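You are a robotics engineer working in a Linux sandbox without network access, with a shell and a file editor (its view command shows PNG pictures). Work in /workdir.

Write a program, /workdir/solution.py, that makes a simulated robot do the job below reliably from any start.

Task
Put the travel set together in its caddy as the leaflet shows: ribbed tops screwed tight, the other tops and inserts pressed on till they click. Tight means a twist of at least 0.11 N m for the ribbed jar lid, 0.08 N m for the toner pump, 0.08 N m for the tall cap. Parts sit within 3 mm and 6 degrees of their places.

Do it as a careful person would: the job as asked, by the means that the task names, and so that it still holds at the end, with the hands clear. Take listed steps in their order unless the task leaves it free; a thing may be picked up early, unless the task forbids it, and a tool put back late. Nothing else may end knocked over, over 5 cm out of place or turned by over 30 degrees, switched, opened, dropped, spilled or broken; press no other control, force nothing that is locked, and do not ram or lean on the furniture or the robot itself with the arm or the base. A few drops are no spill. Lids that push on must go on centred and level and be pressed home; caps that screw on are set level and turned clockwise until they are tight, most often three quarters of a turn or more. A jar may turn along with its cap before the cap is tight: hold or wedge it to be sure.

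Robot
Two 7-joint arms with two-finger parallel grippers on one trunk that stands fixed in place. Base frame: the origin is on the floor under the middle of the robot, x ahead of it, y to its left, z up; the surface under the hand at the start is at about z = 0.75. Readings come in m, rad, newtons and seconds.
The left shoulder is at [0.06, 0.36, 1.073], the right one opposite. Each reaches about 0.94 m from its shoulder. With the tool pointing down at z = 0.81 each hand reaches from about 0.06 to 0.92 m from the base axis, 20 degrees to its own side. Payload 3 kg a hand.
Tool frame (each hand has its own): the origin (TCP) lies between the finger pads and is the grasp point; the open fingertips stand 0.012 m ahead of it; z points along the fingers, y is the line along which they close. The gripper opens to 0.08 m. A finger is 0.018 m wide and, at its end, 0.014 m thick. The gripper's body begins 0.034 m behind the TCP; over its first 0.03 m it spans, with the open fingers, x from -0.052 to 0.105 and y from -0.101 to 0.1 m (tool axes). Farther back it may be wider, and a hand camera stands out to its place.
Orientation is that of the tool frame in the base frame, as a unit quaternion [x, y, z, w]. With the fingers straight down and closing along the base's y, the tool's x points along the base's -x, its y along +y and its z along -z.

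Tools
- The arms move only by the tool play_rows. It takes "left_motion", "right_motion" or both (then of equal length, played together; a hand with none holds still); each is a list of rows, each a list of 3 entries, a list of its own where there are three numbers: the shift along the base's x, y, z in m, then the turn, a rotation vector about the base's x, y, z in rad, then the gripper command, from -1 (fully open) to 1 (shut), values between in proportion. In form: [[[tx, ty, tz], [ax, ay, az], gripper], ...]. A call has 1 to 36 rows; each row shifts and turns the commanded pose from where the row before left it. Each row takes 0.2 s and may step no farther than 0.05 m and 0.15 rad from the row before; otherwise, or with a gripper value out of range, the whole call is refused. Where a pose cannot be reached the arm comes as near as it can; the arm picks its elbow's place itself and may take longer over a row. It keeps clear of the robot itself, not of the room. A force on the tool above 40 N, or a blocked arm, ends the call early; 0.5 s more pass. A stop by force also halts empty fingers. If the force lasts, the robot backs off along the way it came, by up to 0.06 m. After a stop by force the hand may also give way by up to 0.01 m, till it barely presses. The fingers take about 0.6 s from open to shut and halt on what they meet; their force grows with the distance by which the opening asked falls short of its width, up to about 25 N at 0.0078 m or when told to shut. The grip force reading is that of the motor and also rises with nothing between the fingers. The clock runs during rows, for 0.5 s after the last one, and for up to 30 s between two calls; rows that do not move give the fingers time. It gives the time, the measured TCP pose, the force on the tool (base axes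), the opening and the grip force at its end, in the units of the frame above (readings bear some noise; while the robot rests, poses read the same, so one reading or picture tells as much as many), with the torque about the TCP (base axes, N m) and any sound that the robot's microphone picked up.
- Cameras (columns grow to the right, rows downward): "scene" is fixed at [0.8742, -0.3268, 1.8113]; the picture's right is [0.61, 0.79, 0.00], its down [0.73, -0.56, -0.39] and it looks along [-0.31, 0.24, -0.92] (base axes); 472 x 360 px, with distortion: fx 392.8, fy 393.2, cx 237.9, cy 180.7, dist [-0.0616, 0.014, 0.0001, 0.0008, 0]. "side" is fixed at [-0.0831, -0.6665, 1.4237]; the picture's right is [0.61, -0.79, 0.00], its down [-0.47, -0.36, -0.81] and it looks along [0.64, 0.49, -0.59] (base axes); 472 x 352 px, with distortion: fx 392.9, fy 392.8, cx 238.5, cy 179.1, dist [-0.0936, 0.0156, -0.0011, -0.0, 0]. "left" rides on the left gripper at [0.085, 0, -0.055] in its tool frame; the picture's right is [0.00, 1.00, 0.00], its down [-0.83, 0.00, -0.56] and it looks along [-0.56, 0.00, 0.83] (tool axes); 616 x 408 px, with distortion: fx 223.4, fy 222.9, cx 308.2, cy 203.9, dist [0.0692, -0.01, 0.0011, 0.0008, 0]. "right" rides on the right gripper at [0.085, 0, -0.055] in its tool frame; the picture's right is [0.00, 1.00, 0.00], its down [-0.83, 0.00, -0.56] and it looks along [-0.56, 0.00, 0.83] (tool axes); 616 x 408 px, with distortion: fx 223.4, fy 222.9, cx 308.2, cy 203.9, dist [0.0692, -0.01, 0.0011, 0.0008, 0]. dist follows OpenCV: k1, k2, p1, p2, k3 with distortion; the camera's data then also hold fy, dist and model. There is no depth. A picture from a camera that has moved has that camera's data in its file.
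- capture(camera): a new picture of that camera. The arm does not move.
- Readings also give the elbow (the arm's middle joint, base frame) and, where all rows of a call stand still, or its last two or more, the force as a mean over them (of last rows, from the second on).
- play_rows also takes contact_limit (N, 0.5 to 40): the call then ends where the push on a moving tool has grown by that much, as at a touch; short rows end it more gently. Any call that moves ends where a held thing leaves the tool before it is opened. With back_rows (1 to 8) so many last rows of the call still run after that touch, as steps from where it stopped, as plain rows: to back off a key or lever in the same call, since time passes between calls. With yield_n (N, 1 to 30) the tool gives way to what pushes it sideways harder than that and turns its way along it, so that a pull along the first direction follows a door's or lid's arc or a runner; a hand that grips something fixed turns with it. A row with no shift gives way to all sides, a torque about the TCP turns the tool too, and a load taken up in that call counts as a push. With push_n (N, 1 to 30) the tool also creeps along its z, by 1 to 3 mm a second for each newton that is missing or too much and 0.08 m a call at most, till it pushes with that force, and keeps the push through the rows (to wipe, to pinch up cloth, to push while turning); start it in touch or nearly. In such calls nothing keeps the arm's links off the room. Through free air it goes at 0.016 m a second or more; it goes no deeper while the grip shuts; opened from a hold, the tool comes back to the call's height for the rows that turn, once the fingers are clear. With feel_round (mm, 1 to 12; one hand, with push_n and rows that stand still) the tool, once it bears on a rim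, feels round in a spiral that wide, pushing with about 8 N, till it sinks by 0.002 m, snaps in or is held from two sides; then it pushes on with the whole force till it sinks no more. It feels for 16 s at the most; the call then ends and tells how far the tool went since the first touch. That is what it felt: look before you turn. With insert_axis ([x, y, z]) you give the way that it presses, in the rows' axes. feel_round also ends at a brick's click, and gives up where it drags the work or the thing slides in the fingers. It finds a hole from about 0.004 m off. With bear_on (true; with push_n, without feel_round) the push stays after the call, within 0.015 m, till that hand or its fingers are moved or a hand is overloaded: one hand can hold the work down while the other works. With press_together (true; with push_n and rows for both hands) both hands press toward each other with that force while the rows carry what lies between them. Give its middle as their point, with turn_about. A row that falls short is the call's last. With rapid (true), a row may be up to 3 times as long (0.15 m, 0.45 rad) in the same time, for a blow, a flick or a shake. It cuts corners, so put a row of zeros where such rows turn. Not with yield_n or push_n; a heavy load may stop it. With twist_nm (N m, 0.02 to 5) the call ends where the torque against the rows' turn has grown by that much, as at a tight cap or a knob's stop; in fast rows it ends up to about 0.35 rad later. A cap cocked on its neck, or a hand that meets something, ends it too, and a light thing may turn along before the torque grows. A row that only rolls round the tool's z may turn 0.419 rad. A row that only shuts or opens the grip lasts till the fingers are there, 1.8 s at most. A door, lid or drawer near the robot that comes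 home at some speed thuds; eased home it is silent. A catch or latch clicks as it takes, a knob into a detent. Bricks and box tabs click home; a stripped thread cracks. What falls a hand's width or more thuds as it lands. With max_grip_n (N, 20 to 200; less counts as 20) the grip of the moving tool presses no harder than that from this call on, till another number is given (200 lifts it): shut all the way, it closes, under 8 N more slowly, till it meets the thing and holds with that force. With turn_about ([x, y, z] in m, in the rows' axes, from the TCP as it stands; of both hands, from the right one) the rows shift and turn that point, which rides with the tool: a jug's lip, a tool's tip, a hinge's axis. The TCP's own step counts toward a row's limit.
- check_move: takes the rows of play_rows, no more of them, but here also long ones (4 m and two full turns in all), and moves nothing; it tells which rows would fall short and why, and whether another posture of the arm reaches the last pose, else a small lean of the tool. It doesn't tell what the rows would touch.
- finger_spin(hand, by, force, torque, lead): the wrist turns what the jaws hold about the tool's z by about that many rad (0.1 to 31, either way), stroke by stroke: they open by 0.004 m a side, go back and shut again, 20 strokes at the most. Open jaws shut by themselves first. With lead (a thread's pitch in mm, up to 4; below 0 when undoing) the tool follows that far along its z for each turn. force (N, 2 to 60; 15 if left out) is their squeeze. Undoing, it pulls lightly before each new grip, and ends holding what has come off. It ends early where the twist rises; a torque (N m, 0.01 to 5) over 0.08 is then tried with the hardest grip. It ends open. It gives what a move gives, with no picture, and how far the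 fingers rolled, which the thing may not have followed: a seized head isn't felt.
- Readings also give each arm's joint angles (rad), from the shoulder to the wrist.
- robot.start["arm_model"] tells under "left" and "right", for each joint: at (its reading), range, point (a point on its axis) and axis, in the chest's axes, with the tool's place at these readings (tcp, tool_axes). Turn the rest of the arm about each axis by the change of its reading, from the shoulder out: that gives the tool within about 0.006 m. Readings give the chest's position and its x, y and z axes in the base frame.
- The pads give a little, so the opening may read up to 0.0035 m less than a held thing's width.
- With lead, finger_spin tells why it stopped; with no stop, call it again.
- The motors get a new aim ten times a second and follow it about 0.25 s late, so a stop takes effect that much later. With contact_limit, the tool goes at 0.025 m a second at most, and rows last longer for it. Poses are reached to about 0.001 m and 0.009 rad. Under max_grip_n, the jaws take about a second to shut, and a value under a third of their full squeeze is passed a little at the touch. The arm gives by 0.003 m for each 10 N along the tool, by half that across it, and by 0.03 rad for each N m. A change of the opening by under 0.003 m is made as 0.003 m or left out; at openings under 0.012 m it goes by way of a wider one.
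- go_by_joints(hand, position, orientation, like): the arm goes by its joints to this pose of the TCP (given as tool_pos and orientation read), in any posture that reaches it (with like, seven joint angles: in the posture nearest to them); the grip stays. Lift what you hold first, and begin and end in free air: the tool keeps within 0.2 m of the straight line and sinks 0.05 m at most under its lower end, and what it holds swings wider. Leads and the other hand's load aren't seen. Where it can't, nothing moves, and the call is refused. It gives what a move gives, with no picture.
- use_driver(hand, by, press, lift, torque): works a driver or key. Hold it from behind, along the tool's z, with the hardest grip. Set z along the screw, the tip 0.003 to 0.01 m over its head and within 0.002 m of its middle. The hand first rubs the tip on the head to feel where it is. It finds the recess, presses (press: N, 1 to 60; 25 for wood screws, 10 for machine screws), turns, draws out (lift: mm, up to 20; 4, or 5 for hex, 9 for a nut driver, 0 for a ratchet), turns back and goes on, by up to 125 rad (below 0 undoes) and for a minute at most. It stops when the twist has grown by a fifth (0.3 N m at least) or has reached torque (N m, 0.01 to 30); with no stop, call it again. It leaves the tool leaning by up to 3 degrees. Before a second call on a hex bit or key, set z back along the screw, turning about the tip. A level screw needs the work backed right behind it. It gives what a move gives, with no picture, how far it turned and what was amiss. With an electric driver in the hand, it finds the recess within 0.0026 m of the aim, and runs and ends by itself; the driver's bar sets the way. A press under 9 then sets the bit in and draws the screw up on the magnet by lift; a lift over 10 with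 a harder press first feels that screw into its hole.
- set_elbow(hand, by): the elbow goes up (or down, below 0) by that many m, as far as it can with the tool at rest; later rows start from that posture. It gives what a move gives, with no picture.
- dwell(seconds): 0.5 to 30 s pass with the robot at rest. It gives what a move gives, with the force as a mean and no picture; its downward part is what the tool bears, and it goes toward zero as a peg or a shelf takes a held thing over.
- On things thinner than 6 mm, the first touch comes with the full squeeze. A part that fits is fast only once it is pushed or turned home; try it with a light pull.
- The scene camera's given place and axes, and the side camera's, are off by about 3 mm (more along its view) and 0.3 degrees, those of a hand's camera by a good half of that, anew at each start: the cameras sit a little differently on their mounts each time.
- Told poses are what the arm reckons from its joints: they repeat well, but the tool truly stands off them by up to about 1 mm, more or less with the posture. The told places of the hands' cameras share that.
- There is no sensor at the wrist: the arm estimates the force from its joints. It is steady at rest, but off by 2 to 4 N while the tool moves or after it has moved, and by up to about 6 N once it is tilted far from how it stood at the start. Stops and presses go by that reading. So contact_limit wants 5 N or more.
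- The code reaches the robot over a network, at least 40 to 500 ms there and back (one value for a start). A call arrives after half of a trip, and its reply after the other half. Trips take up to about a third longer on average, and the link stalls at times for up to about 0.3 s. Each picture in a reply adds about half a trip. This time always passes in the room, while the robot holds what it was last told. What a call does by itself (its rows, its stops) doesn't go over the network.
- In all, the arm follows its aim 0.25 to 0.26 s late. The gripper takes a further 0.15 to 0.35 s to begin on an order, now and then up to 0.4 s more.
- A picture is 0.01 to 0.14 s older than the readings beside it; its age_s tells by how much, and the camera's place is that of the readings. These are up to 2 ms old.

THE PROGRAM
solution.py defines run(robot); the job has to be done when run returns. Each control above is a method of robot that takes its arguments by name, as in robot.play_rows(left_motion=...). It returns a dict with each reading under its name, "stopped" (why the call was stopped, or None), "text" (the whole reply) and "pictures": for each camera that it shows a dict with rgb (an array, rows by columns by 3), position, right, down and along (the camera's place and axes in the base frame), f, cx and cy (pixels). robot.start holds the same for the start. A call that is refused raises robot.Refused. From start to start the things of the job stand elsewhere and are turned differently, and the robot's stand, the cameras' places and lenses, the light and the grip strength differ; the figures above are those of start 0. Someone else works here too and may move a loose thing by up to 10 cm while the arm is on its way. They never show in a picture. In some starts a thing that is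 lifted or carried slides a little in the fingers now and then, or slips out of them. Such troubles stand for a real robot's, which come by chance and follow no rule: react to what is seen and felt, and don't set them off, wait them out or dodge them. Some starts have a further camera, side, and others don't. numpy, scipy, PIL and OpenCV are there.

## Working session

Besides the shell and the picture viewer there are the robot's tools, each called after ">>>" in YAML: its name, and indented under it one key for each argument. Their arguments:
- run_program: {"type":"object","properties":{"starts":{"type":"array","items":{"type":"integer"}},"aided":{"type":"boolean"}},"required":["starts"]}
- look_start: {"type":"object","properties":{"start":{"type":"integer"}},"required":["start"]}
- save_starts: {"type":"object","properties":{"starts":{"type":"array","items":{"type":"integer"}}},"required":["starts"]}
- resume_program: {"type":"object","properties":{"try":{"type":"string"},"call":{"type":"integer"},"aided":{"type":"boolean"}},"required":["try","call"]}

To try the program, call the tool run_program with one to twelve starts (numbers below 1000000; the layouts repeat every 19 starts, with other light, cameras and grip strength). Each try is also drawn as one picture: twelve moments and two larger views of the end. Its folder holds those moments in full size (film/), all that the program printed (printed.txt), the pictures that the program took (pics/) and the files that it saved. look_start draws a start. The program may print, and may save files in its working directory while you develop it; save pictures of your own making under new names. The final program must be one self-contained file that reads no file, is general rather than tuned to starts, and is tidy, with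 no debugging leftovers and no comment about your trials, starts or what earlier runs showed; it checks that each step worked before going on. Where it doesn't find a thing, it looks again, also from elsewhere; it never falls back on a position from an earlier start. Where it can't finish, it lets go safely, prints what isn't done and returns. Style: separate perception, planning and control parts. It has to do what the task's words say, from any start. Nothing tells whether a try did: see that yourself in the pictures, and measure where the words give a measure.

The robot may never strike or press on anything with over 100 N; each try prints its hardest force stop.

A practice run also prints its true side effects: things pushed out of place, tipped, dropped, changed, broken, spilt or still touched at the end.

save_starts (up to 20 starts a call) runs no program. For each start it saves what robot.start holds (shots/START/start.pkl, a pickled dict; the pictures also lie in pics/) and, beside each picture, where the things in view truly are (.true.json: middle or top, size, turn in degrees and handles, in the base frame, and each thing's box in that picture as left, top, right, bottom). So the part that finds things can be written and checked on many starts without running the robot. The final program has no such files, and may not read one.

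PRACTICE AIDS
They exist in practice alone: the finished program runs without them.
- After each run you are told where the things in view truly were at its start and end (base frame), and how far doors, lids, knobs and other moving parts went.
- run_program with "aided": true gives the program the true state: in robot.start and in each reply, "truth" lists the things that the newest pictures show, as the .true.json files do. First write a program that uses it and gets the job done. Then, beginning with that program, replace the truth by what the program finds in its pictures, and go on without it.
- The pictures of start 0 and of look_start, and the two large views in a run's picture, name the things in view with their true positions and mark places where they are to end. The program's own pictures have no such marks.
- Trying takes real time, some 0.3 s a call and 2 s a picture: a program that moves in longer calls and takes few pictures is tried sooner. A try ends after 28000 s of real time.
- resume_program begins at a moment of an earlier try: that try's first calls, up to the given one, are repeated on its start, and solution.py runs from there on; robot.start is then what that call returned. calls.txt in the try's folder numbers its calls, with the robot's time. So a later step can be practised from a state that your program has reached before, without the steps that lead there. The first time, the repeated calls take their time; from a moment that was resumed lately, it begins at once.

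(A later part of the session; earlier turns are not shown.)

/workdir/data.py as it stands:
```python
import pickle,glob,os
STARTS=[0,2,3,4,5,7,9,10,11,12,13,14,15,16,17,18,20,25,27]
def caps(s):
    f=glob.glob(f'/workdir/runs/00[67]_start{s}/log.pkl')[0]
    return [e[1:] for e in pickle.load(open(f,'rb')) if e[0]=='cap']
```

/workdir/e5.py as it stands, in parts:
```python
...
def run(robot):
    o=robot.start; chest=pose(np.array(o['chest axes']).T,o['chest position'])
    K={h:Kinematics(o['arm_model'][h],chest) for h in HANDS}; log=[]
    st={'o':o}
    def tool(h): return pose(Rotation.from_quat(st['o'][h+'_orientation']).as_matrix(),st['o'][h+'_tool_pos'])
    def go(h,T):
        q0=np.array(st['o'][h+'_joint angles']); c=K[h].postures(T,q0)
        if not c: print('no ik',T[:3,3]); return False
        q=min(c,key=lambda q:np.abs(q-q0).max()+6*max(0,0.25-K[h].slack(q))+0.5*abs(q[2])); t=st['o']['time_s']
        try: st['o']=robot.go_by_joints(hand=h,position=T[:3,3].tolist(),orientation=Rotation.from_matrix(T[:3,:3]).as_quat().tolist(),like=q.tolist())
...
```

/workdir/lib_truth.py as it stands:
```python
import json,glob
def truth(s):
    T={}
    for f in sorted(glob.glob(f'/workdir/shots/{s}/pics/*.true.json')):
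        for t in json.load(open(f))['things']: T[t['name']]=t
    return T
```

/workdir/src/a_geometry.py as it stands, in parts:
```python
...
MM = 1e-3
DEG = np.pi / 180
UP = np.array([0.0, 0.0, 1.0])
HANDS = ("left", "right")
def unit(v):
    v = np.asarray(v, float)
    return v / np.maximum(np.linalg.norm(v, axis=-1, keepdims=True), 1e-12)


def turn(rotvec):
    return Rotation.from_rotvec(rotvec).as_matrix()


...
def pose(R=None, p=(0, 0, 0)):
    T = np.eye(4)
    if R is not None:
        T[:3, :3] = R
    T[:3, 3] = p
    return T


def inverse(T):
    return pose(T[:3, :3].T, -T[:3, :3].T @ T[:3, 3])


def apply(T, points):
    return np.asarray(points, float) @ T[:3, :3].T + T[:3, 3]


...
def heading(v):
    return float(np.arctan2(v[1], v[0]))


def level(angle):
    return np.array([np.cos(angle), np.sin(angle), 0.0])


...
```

```bash
cd /workdir
cat > src/b1_shapes.py <<'E'
# ======================================================================================================================
# Models of the parts
# ======================================================================================================================


class Lathe:
    """A profile of (radius, height) in mm, swept round the z axis, or round a rectangular core for a square body.

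    The profile runs from the underside up the outside to the top. A hollow lathe only lends its rims as edges.
    """

    CELL = 0.25 * MM
    BORDER = 6 * MM

    def __init__(self, profile, core=(0, 0), centre=(0, 0), hollow=False):
        self.profile = np.array(profile, float) * MM
        self.core, self.centre, self.hollow = np.array(core) * MM, np.array(centre) * MM, hollow
        steps = np.diff(self.profile, axis=0)
        self.lengths = np.linalg.norm(steps, axis=1)
        self.normals = unit(np.c_[steps[:, 1], -steps[:, 0]])
        self.radius = self.profile[:, 0].max()
        self._field = None

    def perimeter(self, radius, spacing):
        """Points on the core and outward directions, about evenly spaced round a section of that radius."""
        count = max(3, int(round(np.pi / 2 * radius / spacing)))
        bases, ways = [], []
        for quarter in range(4):
            angles = (quarter + (np.arange(count) + 0.5) / count) * np.pi / 2
            arc = np.c_[np.cos(angles), np.sin(angles)]
            corner, following = self.core * np.sign(arc[0]), self.core * np.sign([-arc[0, 1], arc[0, 0]])
            flat = int(round(np.linalg.norm(following - corner) / spacing))
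            bases += [np.tile(corner, (count, 1)), corner + np.outer((np.arange(flat) + 0.5) / max(flat, 1), following - corner)]
            ways += [arc, np.tile(level((quarter + 1) * np.pi / 2)[:2], (flat, 1))]
        return np.vstack(bases) + self.centre, np.vstack(ways)

    def distance(self, points):
        """Signed distance of points to the solid."""
        low = self.profile[:, 1].min() - self.BORDER
        if self._field is None:
            r, z = np.meshgrid(np.arange(0, self.radius + self.BORDER, self.CELL),
                               np.arange(low, self.profile[:, 1].max() + self.BORDER, self.CELL), indexing="ij")
            outline = (np.vstack([self.profile, self.profile[::-1] * [-1, 1]]) / MM).astype(np.float32)
            inside = [cv2.pointPolygonTest(outline, (a, b), True) for a, b in zip(r.ravel() / MM, z.ravel() / MM)]
            self._field = -MM * np.array(inside, np.float32).reshape(r.shape)
        x = np.maximum(np.abs(points[..., 0] - self.centre[0]) - self.core[0], 0)
        y = np.maximum(np.abs(points[..., 1] - self.centre[1]) - self.core[1], 0)
        i, j = np.sqrt(x * x + y * y) / self.CELL, (points[..., 2] - low) / self.CELL
        ci, cj = np.minimum(i, self._field.shape[0] - 1), np.clip(j, 0, self._field.shape[1] - 1)
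        return self._field[(ci + 0.5).astype(int), (cj + 0.5).astype(int)] + np.hypot(i - ci, j - cj) * self.CELL

    def surface(self, spacing):
        """Points on the surface, their normals and the area that each stands for."""
        points, normals, areas = [], [], []
        for a, b, normal, length in zip(self.profile[:-1], self.profile[1:], self.normals, self.lengths):
            rows = max(1, int(round(length / spacing)))
            for r, z in a + np.outer((np.arange(rows) + 0.5) / rows, b - a):
                bases, ways = self.perimeter(r, spacing)
                points.append(np.c_[bases + r * ways, np.full(len(ways), z)])
                normals.append(np.c_[normal[0] * ways, np.full(len(ways), normal[1])])
                areas.append(np.full(len(ways), (2 * np.pi * r + 4 * self.core.sum()) * length / rows / len(ways)))
        return np.vstack(points), np.vstack(normals), np.concatenate(areas)

    def rims(self, spacing):
        """For the points round each corner of the profile: place, tangent, normals of both faces, convex, sharp."""
        rows = []
        for (r, z), before, after in zip(self.profile[1:-1], self.normals[:-1], self.normals[1:]):
            bases, ways = self.perimeter(r, spacing)
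            ones = np.ones(len(ways))
            rows.append(np.c_[bases + r * ways, z * ones, -ways[:, 1], ways[:, 0], 0 * ones,
                              before[0] * ways, before[1] * ones, after[0] * ways, after[1] * ones,
                              (before[0] * after[1] > before[1] * after[0]) * ones, (before @ after < 0.6) * ones])
        return np.vstack(rows)

    def limbs(self, eye, spacing):
        """Place, tangent and normal of points where the sight from the eye grazes the outer wall."""
        rows = []
        for a, b, (out, up), length in zip(self.profile[:-1], self.profile[1:], self.normals, self.lengths):
            if out < 0.1 or self.hollow:
                continue
            count = max(1, int(round(length / spacing)))
            line = a + np.outer((np.arange(count) + 0.5) / count, b - a)
            for side in (-1, 1):
                base, way = self.centre, None
                for _ in range(3 if self.core.any() else 1):
                    sight = eye[:2] - base
                    cosine = (out * a[0] - up * (eye[2] - a[1])) / (out * np.hypot(*sight) + 1e-9)
                    way = level(heading(sight) + side * np.arccos(cosine))[:2] if abs(cosine) < 1 else None
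                    if way is None:
                        break
                    base = self.centre + self.core * np.sign(way)
                if way is not None:
                    rows.append(np.c_[base + line[:, :1] * way, line[:, 1],
                                      np.tile([*(-up * way), out, *(out * way), up], (count, 1))])
        return rows


class Shape:
    """A body made of lathes."""

    def __init__(self, *lathes, spacing=2.5 * MM):
        self.lathes, self.spacing = lathes, spacing
        self.solids = [lathe for lathe in lathes if not lathe.hollow]
        self.height = max(lathe.profile[:, 1].max() for lathe in self.solids)
        self.half_width = max(lathe.radius + lathe.core.max() for lathe in self.solids)
        self.radius = max(lathe.radius + np.linalg.norm(lathe.core) for lathe in self.solids)
        self.square = self.solids[0].core.any()
        self.middle = np.array([0, 0, self.height / 2])
        self.reach = np.hypot(self.radius, self.height / 2)
        self.rims = np.vstack([lathe.rims(spacing) for lathe in lathes])
        points, normals, areas = map(np.concatenate, zip(*(lathe.surface(1.6 * spacing) for lathe in self.solids)))
        outer = self.distance(points + 0.8 * MM * normals) > 0.3 * MM
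        self.points, self.normals, self.areas = points[outer], normals[outer], areas[outer]
        self.cloud = np.vstack([self.rims[self.rims[:, 12] > 0, :3], self.points])

    def distance(self, points):
        return np.min([lathe.distance(points) for lathe in self.solids], axis=0)

    def hides(self, points, eye, margin=-0.2 * MM, step=1.0 * MM, skip=0.8 * MM):
        """Which points the body hides from the eye (all in its own frame)."""
        ways = unit(eye - points)
        along = ((self.middle - points) * ways).sum(1)
        spare = (self.reach + 2 * MM) ** 2 - ((self.middle - points) ** 2).sum(1) + along ** 2
        half = np.sqrt(np.maximum(spare, 0))
        near = np.flatnonzero((spare > 0) & (along + half > skip))
        hidden = np.zeros(len(points), bool)
        if len(near):
            first = np.maximum(along - half, skip)[near, None]
            fractions = np.linspace(0, 1, int(np.clip(1.5 * self.reach / step, 8, 40))) ** 1.5
            reach = first + ((along + half)[near, None] - first) * fractions
            hidden[near] = (self.distance(points[near, None] + reach[..., None] * ways[near, None]) < margin).any(1)
        return hidden

    def edges(self, eye, clear=False):
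        """The edges seen from the eye: places, tangents, outward normals, and which are outlines, not creases."""
        place, tangent, before, after = (self.rims[:, i:i + 3] for i in (0, 3, 6, 9))
        sight = eye - place
        faces_before, faces_after = (before * sight).sum(1) > 0, (after * sight).sum(1) > 0
        outline = (faces_before != faces_after) & (self.rims[:, 12] > 0)
        crease = (self.rims[:, 13] > 0) & (self.rims[:, 12] > 0) & faces_before & faces_after
        keep = outline | crease
        rows = np.vstack([np.c_[place, tangent, unit(before + after)][keep]]
                         + [limb for lathe in self.lathes for limb in lathe.limbs(eye, self.spacing)])
        is_outline = np.r_[outline[keep], np.ones(len(rows) - keep.sum(), bool)]
        seen = ~self.hides(rows[:, :3], eye)
        return rows[seen, :3], rows[seen, 3:6], rows[seen, 6:], is_outline[seen]


E
cat > src/c1_camera.py <<'E'
# ======================================================================================================================
# Perception
# ======================================================================================================================

CAMERA_MOUNT = pose(turn([0, -0.5972, 0]) @ turn([0, 0, np.pi / 2]), [0.085, 0, -0.055])


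class View:
    """One picture of a hand's camera, with the pose of the tool when it was taken."""

    def __init__(self, picture, hand, opening, mount=CAMERA_MOUNT):
        self.rgb = picture["rgb"]
        self.hand, self.opening = hand, opening
        u, _, v = np.linalg.svd(np.array([picture["right"], picture["down"], picture["along"]], float).T)
        self.tool = pose(u @ v, picture["position"]) @ inverse(CAMERA_MOUNT)
        self.mount = mount
        self.focal = np.array([picture["f"], picture.get("fy", picture["f"])])
        self.centre = np.array([picture["cx"], picture["cy"]])
        self.distortion = np.array(picture.get("dist", np.zeros(5)), float)
        self.gain = np.ones(3, np.float32)

    @property
    def camera(self):
        return self.tool @ self.mount

    @property
    def eye(self):
        return self.camera[:3, 3]

    def pixels(self, local):
        """Pixels of points given in the camera's frame; points far outside the view come out far outside, too."""
        depth = np.maximum(local[..., 2], 1e-3)
        x, y = local[..., 0] / depth, local[..., 1] / depth
        k1, k2, p1, p2, k3 = self.distortion
        r2 = np.minimum(x * x + y * y, 3.0)
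        radial = 1 + r2 * (k1 + r2 * (k2 + r2 * k3))
        bent = [x * radial + 2 * p1 * x * y + p2 * (r2 + 2 * x * x), y * radial + p1 * (r2 + 2 * y * y) + 2 * p2 * x * y]
        return np.clip(np.stack(bent, -1) * self.focal + self.centre, -3e3, 3e3)

    def project(self, points):
        return self.pixels(apply(inverse(self.camera), points))

    def rays(self, pixels):
        matrix = np.array([[self.focal[0], 0, self.centre[0]], [0, self.focal[1], self.centre[1]], [0, 0, 1]])
        flat = cv2.undistortPointsIter(np.asarray(pixels, float).reshape(-1, 1, 2), matrix, self.distortion, None, None,
                                       (cv2.TERM_CRITERIA_COUNT, 20, 0)).reshape(-1, 2)
        return unit(np.c_[flat, np.ones(len(flat))] @ self.camera[:3, :3].T)

    def framed(self, pixels, border=3):
        rows, columns = self.rgb.shape[:2]
        u, v = pixels[..., 0], pixels[..., 1]
        return (u > border) & (u < columns - border) & (v > border + 3) & (v < rows - border)


def sample(image, pixels):
    """The image's values at the pixels, interpolated."""
    flat = pixels.reshape(-1, 2).astype(np.float32)
    spare = -len(flat) % 256
    grid = np.vstack([flat, np.zeros((spare + 256 * (len(flat) == 0), 2), np.float32)]).reshape(-1, 256, 2)
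    values = cv2.remap(image, grid, None, cv2.INTER_LINEAR, borderMode=cv2.BORDER_REPLICATE)
    return values.reshape((-1,) + image.shape[2:])[:len(flat)].reshape(pixels.shape[:-1] + image.shape[2:])


def edge_profiles(image, pixels, normals, reach):
    """Offsets along the normals, the pixels there, and the relative contrast of an edge at each."""
    offsets = np.arange(-reach - 1, reach + 1.01, 0.5)
    lines = pixels[:, None] + offsets[:, None] * normals[:, None]
    aside = (normals[:, ::-1] * [1, -1])[:, None]
    values = (sample(image, lines - aside) + sample(image, lines) + sample(image, lines + aside)) / 3
    slope = values[:, 4:] + values[:, 3:-1] - values[:, 1:-3] - values[:, :-4]
    scale = values.mean(1, keepdims=True)
    scale = 0.5 * scale + 0.5 * scale.mean(2, keepdims=True) + 12
    return offsets[2:-2], lines[:, 2:-2], np.sqrt(((slope / scale) ** 2).mean(2)) / 3


def edge_peaks(offsets, contrast):
    """The contrast where it has a local peak (else 0), and the peaks' offsets to a fraction of a pixel."""
    left, middle, right = contrast[:, :-2], contrast[:, 1:-1], contrast[:, 2:]
    peak = (middle >= left) & (middle > right)
    shift = 0.25 * (right - left) / np.maximum(2 * middle - left - right, 1e-6)
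    return np.where(peak, middle, 0), offsets[1:-1] + np.where(peak, shift, 0)


E
cat > calib1.py <<'E'
# bundle adjustment of the mount on the caddy's edges (development only)
import sys
exec(''.join(open(f'/workdir/src/{n}.py').read() for n in ('a_geometry','b1_shapes','c1_camera')))
from data import *
from lib_truth import truth
from scipy.optimize import least_squares
np.set_printoptions(linewidth=200,suppress=True,precision=2)
def caddy(g):
    W=lambda r,c,core=0: Lathe([(r,3),(r,24),(r+3,24)][::1],core=(core,core),centre=c,hollow=True)
    L=[Lathe([(0,0),(4,0),(4,24),(0,24)],core=(101,64))]
    for (x,y,r,c) in g: L.append(W(r,(x,y),c))
    return L
G=np.array([(-68,34,7,12),(0,34,18.5,0),(68,34,20,0),(-68,-34,9,16),(0,-34,11,0),(68,-34,13,0)],float)
def wellpts(G):
    P=[];Tn=[];I=[]
    for k,(x,y,r,c) in enumerate(G):
        l=Lathe([(r,0),(r,1)],core=(c,c),centre=(x,y)); b,w=l.perimeter(G0[k,2]*MM,2.5*MM) if 0 else Lathe([(r,0),(r,1)],core=(G0[k,3],)*2).perimeter(G0[k,2]*MM,2.5*MM)
        b=b*(c/G0[k,3] if c else 1)+[x*MM,y*MM]
        P.append(np.c_[b+r*MM*w,np.full(len(w),24*MM)]); Tn.append(np.c_[w,0*w[:,0]]); I+= [k]*len(w)
    return np.vstack(P),np.vstack(Tn),np.array(I)
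G0=G.copy()
def measure(v,T,G,reach):
    P,Nn,I=wellpts(G); W=apply(T,P); Nw=Nn@T[:3,:3].T; uv=v.project(W); t=unit(v.project(W+0.1*MM*np.cross(UP,Nw))-uv); n=t[:,::-1]*[1,-1]
    ok=v.framed(uv,10)&((uv[:,1]<250)|((abs(uv[:,0]-308)<75)&(uv[:,1]<370)))
    off,_,c=edge_profiles(v.rgb.astype(np.float32),uv,n,reach); pk,at=edge_peaks(off,c); j=(pk*np.exp(-0.5*(at/reach*1.5)**2)).argmax(1); i=np.arange(len(j))
    ok&=pk[i,j]>0.05
    near=((v.eye-W)*Nw).sum(1)/np.linalg.norm(v.eye-W,axis=1)
    return ok,uv+at[i,j,None]*n,n,near
def ba(s,hand,G=G):
    V=[View(p,h,o[h+'_width']) for h,tag,o,p in caps(s) if h==hand and tag=='calib' and o[h+'_width']>0.07]
    t=truth(s%19)['travel caddy']; T0=pose(turn(t['yaw']*DEG*UP),[*t['centre'][:2],0.75])
    def unpack(x): return CAMERA_MOUNT@pose(turn(x[3:6]*MM),x[:3]*MM), pose(turn(x[9:12]*MM)@T0[:3,:3],T0[:3,3]+x[6:9]*MM)
    x=np.zeros(12); P=wellpts(G)[0]
    for reach in (10,8,5,3,2,2):
        M,T=unpack(x)
        for v in V: v.mount=M
        ms=[measure(v,T,G,reach) for v in V]
        def f(x):
            M,T=unpack(x); r=[]
            for v,(ok,q,n,near) in zip(V,ms):
                v.mount=M; r.append(((v.project(apply(T,P[ok]))-q[ok])*n[ok]).sum(1))
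            return np.r_[np.concatenate(r),x[:3]/3,x[3:6]/3,x[6:9]/5,x[9:11]/1.5]
        r=least_squares(f,x,loss='soft_l1',f_scale=max(0.3,reach/6)); x=r.x
    return x,V,ms,unpack(x),np.median(np.abs(r.fun))
if __name__=='__main__':
  for it in range(2):
    R=[]
    for s in STARTS[:9]:
        for h in HANDS:
            x,V,ms,(M,T),e=ba(s,h,G); R.append((V,ms,M,T))
            if it==1: print(s,h,len(V),x,round(e,2))
    def f(y):
        g=G0.copy(); g[:,:3]=y[:18].reshape(6,3); g[[0,3],3]=y[18:20]; P,Nn,_=wellpts(g); r=[]
        for V,ms,M,T in R:
            for v,(ok,q,n,near) in zip(V,ms):
                v.mount=M; Q=P-Nn*MM*(y[20]*near+y[21]*np.abs(near))[:,None]*0
                r.append(((v.project(apply(T,Q[ok]))-q[ok])*n[ok]).sum(1))
        return np.concatenate(r)
    y=least_squares(f,np.r_[G[:,:3].ravel(),G[[0,3],3],0,0],loss='soft_l1',f_scale=0.3).x
    G=G0.copy(); G[:,:3]=y[:18].reshape(6,3); G[[0,3],3]=y[18:20]; print(G)
E
time python3 calib1.py
```

```text
[[-68.18  34.02   8.75  10.04]
 [  0.1   34.09  18.32   0.  ]
 [ 68.18  34.06  19.79   0.  ]
 [-68.17 -34.09  10.88  13.94]
 [  0.15 -34.04  10.75   0.  ]
 [ 68.24 -33.99  12.75   0.  ]]
0 left 4 [ -0.76   1.13  -0.55  -0.96  -0.29   7.13  -0.39   0.34  -2.35  -2.53  -2.73 -11.71] 0.27
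0 right 5 [-0.5   0.54 -4.89 -5.59  0.79  2.65 -0.84  0.68  0.55 -2.89 -3.65 -9.15] 0.27
2 left 5 [ 0.19 -0.77 -2.16  2.16  0.87  2.14 -0.19  0.86 -0.16 -0.87 -0.43 -5.62] 0.23
2 right 5 [ 0.14  0.19 -2.21  1.49  4.64  0.79  0.81  0.63 -1.23 -0.69 -2.39 -3.71] 0.17
3 left 5 [ 1.16  0.14 -0.08  0.28 -1.51 -0.96 -0.01  0.08 -4.24  0.4   3.7   6.22] 0.23
3 right 5 [ 0.55  0.64  0.31  0.15 -0.19  0.49  1.35 -0.98 -1.24 -0.14  0.04  2.61] 0.21
4 left 5 [-0.07  0.21 -2.96 -2.36  0.43  5.13 -0.87 -1.1  -0.35 -1.11  0.01 -5.64] 0.28
4 right 5 [  1.4   -1.39   0.1    1.16  -0.52   9.04  -2.    -0.34  -1.96  -0.62  -0.29 -11.5 ] 0.22
5 left 5 [ 1.04 -0.1   3.66 -1.63  2.96 -7.58  1.3   0.9  -2.69  0.16  0.37  1.75] 0.27
5 right 5 [ 0.12 -0.87 -0.34 -0.98 -0.94  1.17  0.81 -1.02  1.08 -0.53 -3.66 -9.97] 0.25
7 left 5 [-0.39  0.8   1.24  0.44 -2.8  -0.05  0.66 -0.8  -0.85 -0.02  3.19  3.51] 0.3
7 right 5 [ -1.3   -0.67   0.59  -0.85   8.76 -10.01  -0.18  -0.95  -0.73   2.01   0.73  17.53] 0.22
9 left 5 [-3.29 -1.   -1.07 -1.09  5.19 -9.25 -0.1   1.13 -2.89  0.33 -0.22 11.07] 0.24
9 right 5 [-0.04  1.19 -0.98  2.15  0.48  0.5   0.07  1.47 -1.71 -0.44  0.06  0.69] 0.21
10 left 5 [-2.02  3.35  1.04 -1.98 -0.25  5.43 -0.44 -0.95  0.59 -1.75 -0.97 -7.72] 0.21
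10 right 5 [-0.24  0.57 -0.36 -1.24  1.41 -1.24  0.58  0.88 -2.22  0.88 -0.89 -4.65] 0.28
11 left 5 [-0.35  1.56 -1.63  6.19  2.08 -0.28  0.82  0.87 -0.36 -1.02 -1.19 -3.71] 0.23
11 right 5 [-0.74 -0.88 -0.26 -0.4   5.28  0.09  1.03  1.02 -2.71  0.67 -3.29 -2.36] 0.18
[[-68.18  34.06   9.03   9.72]
 [  0.07  34.07  18.3    0.  ]
 [ 68.21  34.09  19.76   0.  ]
 [-68.16 -34.13  11.8   12.99]
 [  0.1  -34.04  10.73   0.  ]
 [ 68.28 -34.02  12.72   0.  ]]
real	0m14.944s
user	0m27.224s
sys	0m0.276s
```

```bash
cd /workdir; ls; wc -l src/*
```

```text
base.py
calib1.py
data.py
dev.py
e1.py
e2.py
e3.py
e4.py
e5.py
lib_truth.py
mk.sh
pics
runs
shots
solution.py
src
start0
tmp
up.py
  106 src/a_geometry.py
  148 src/b1_shapes.py
   83 src/c1_camera.py
   71 src/d1_kinematics.py
  408 total
```

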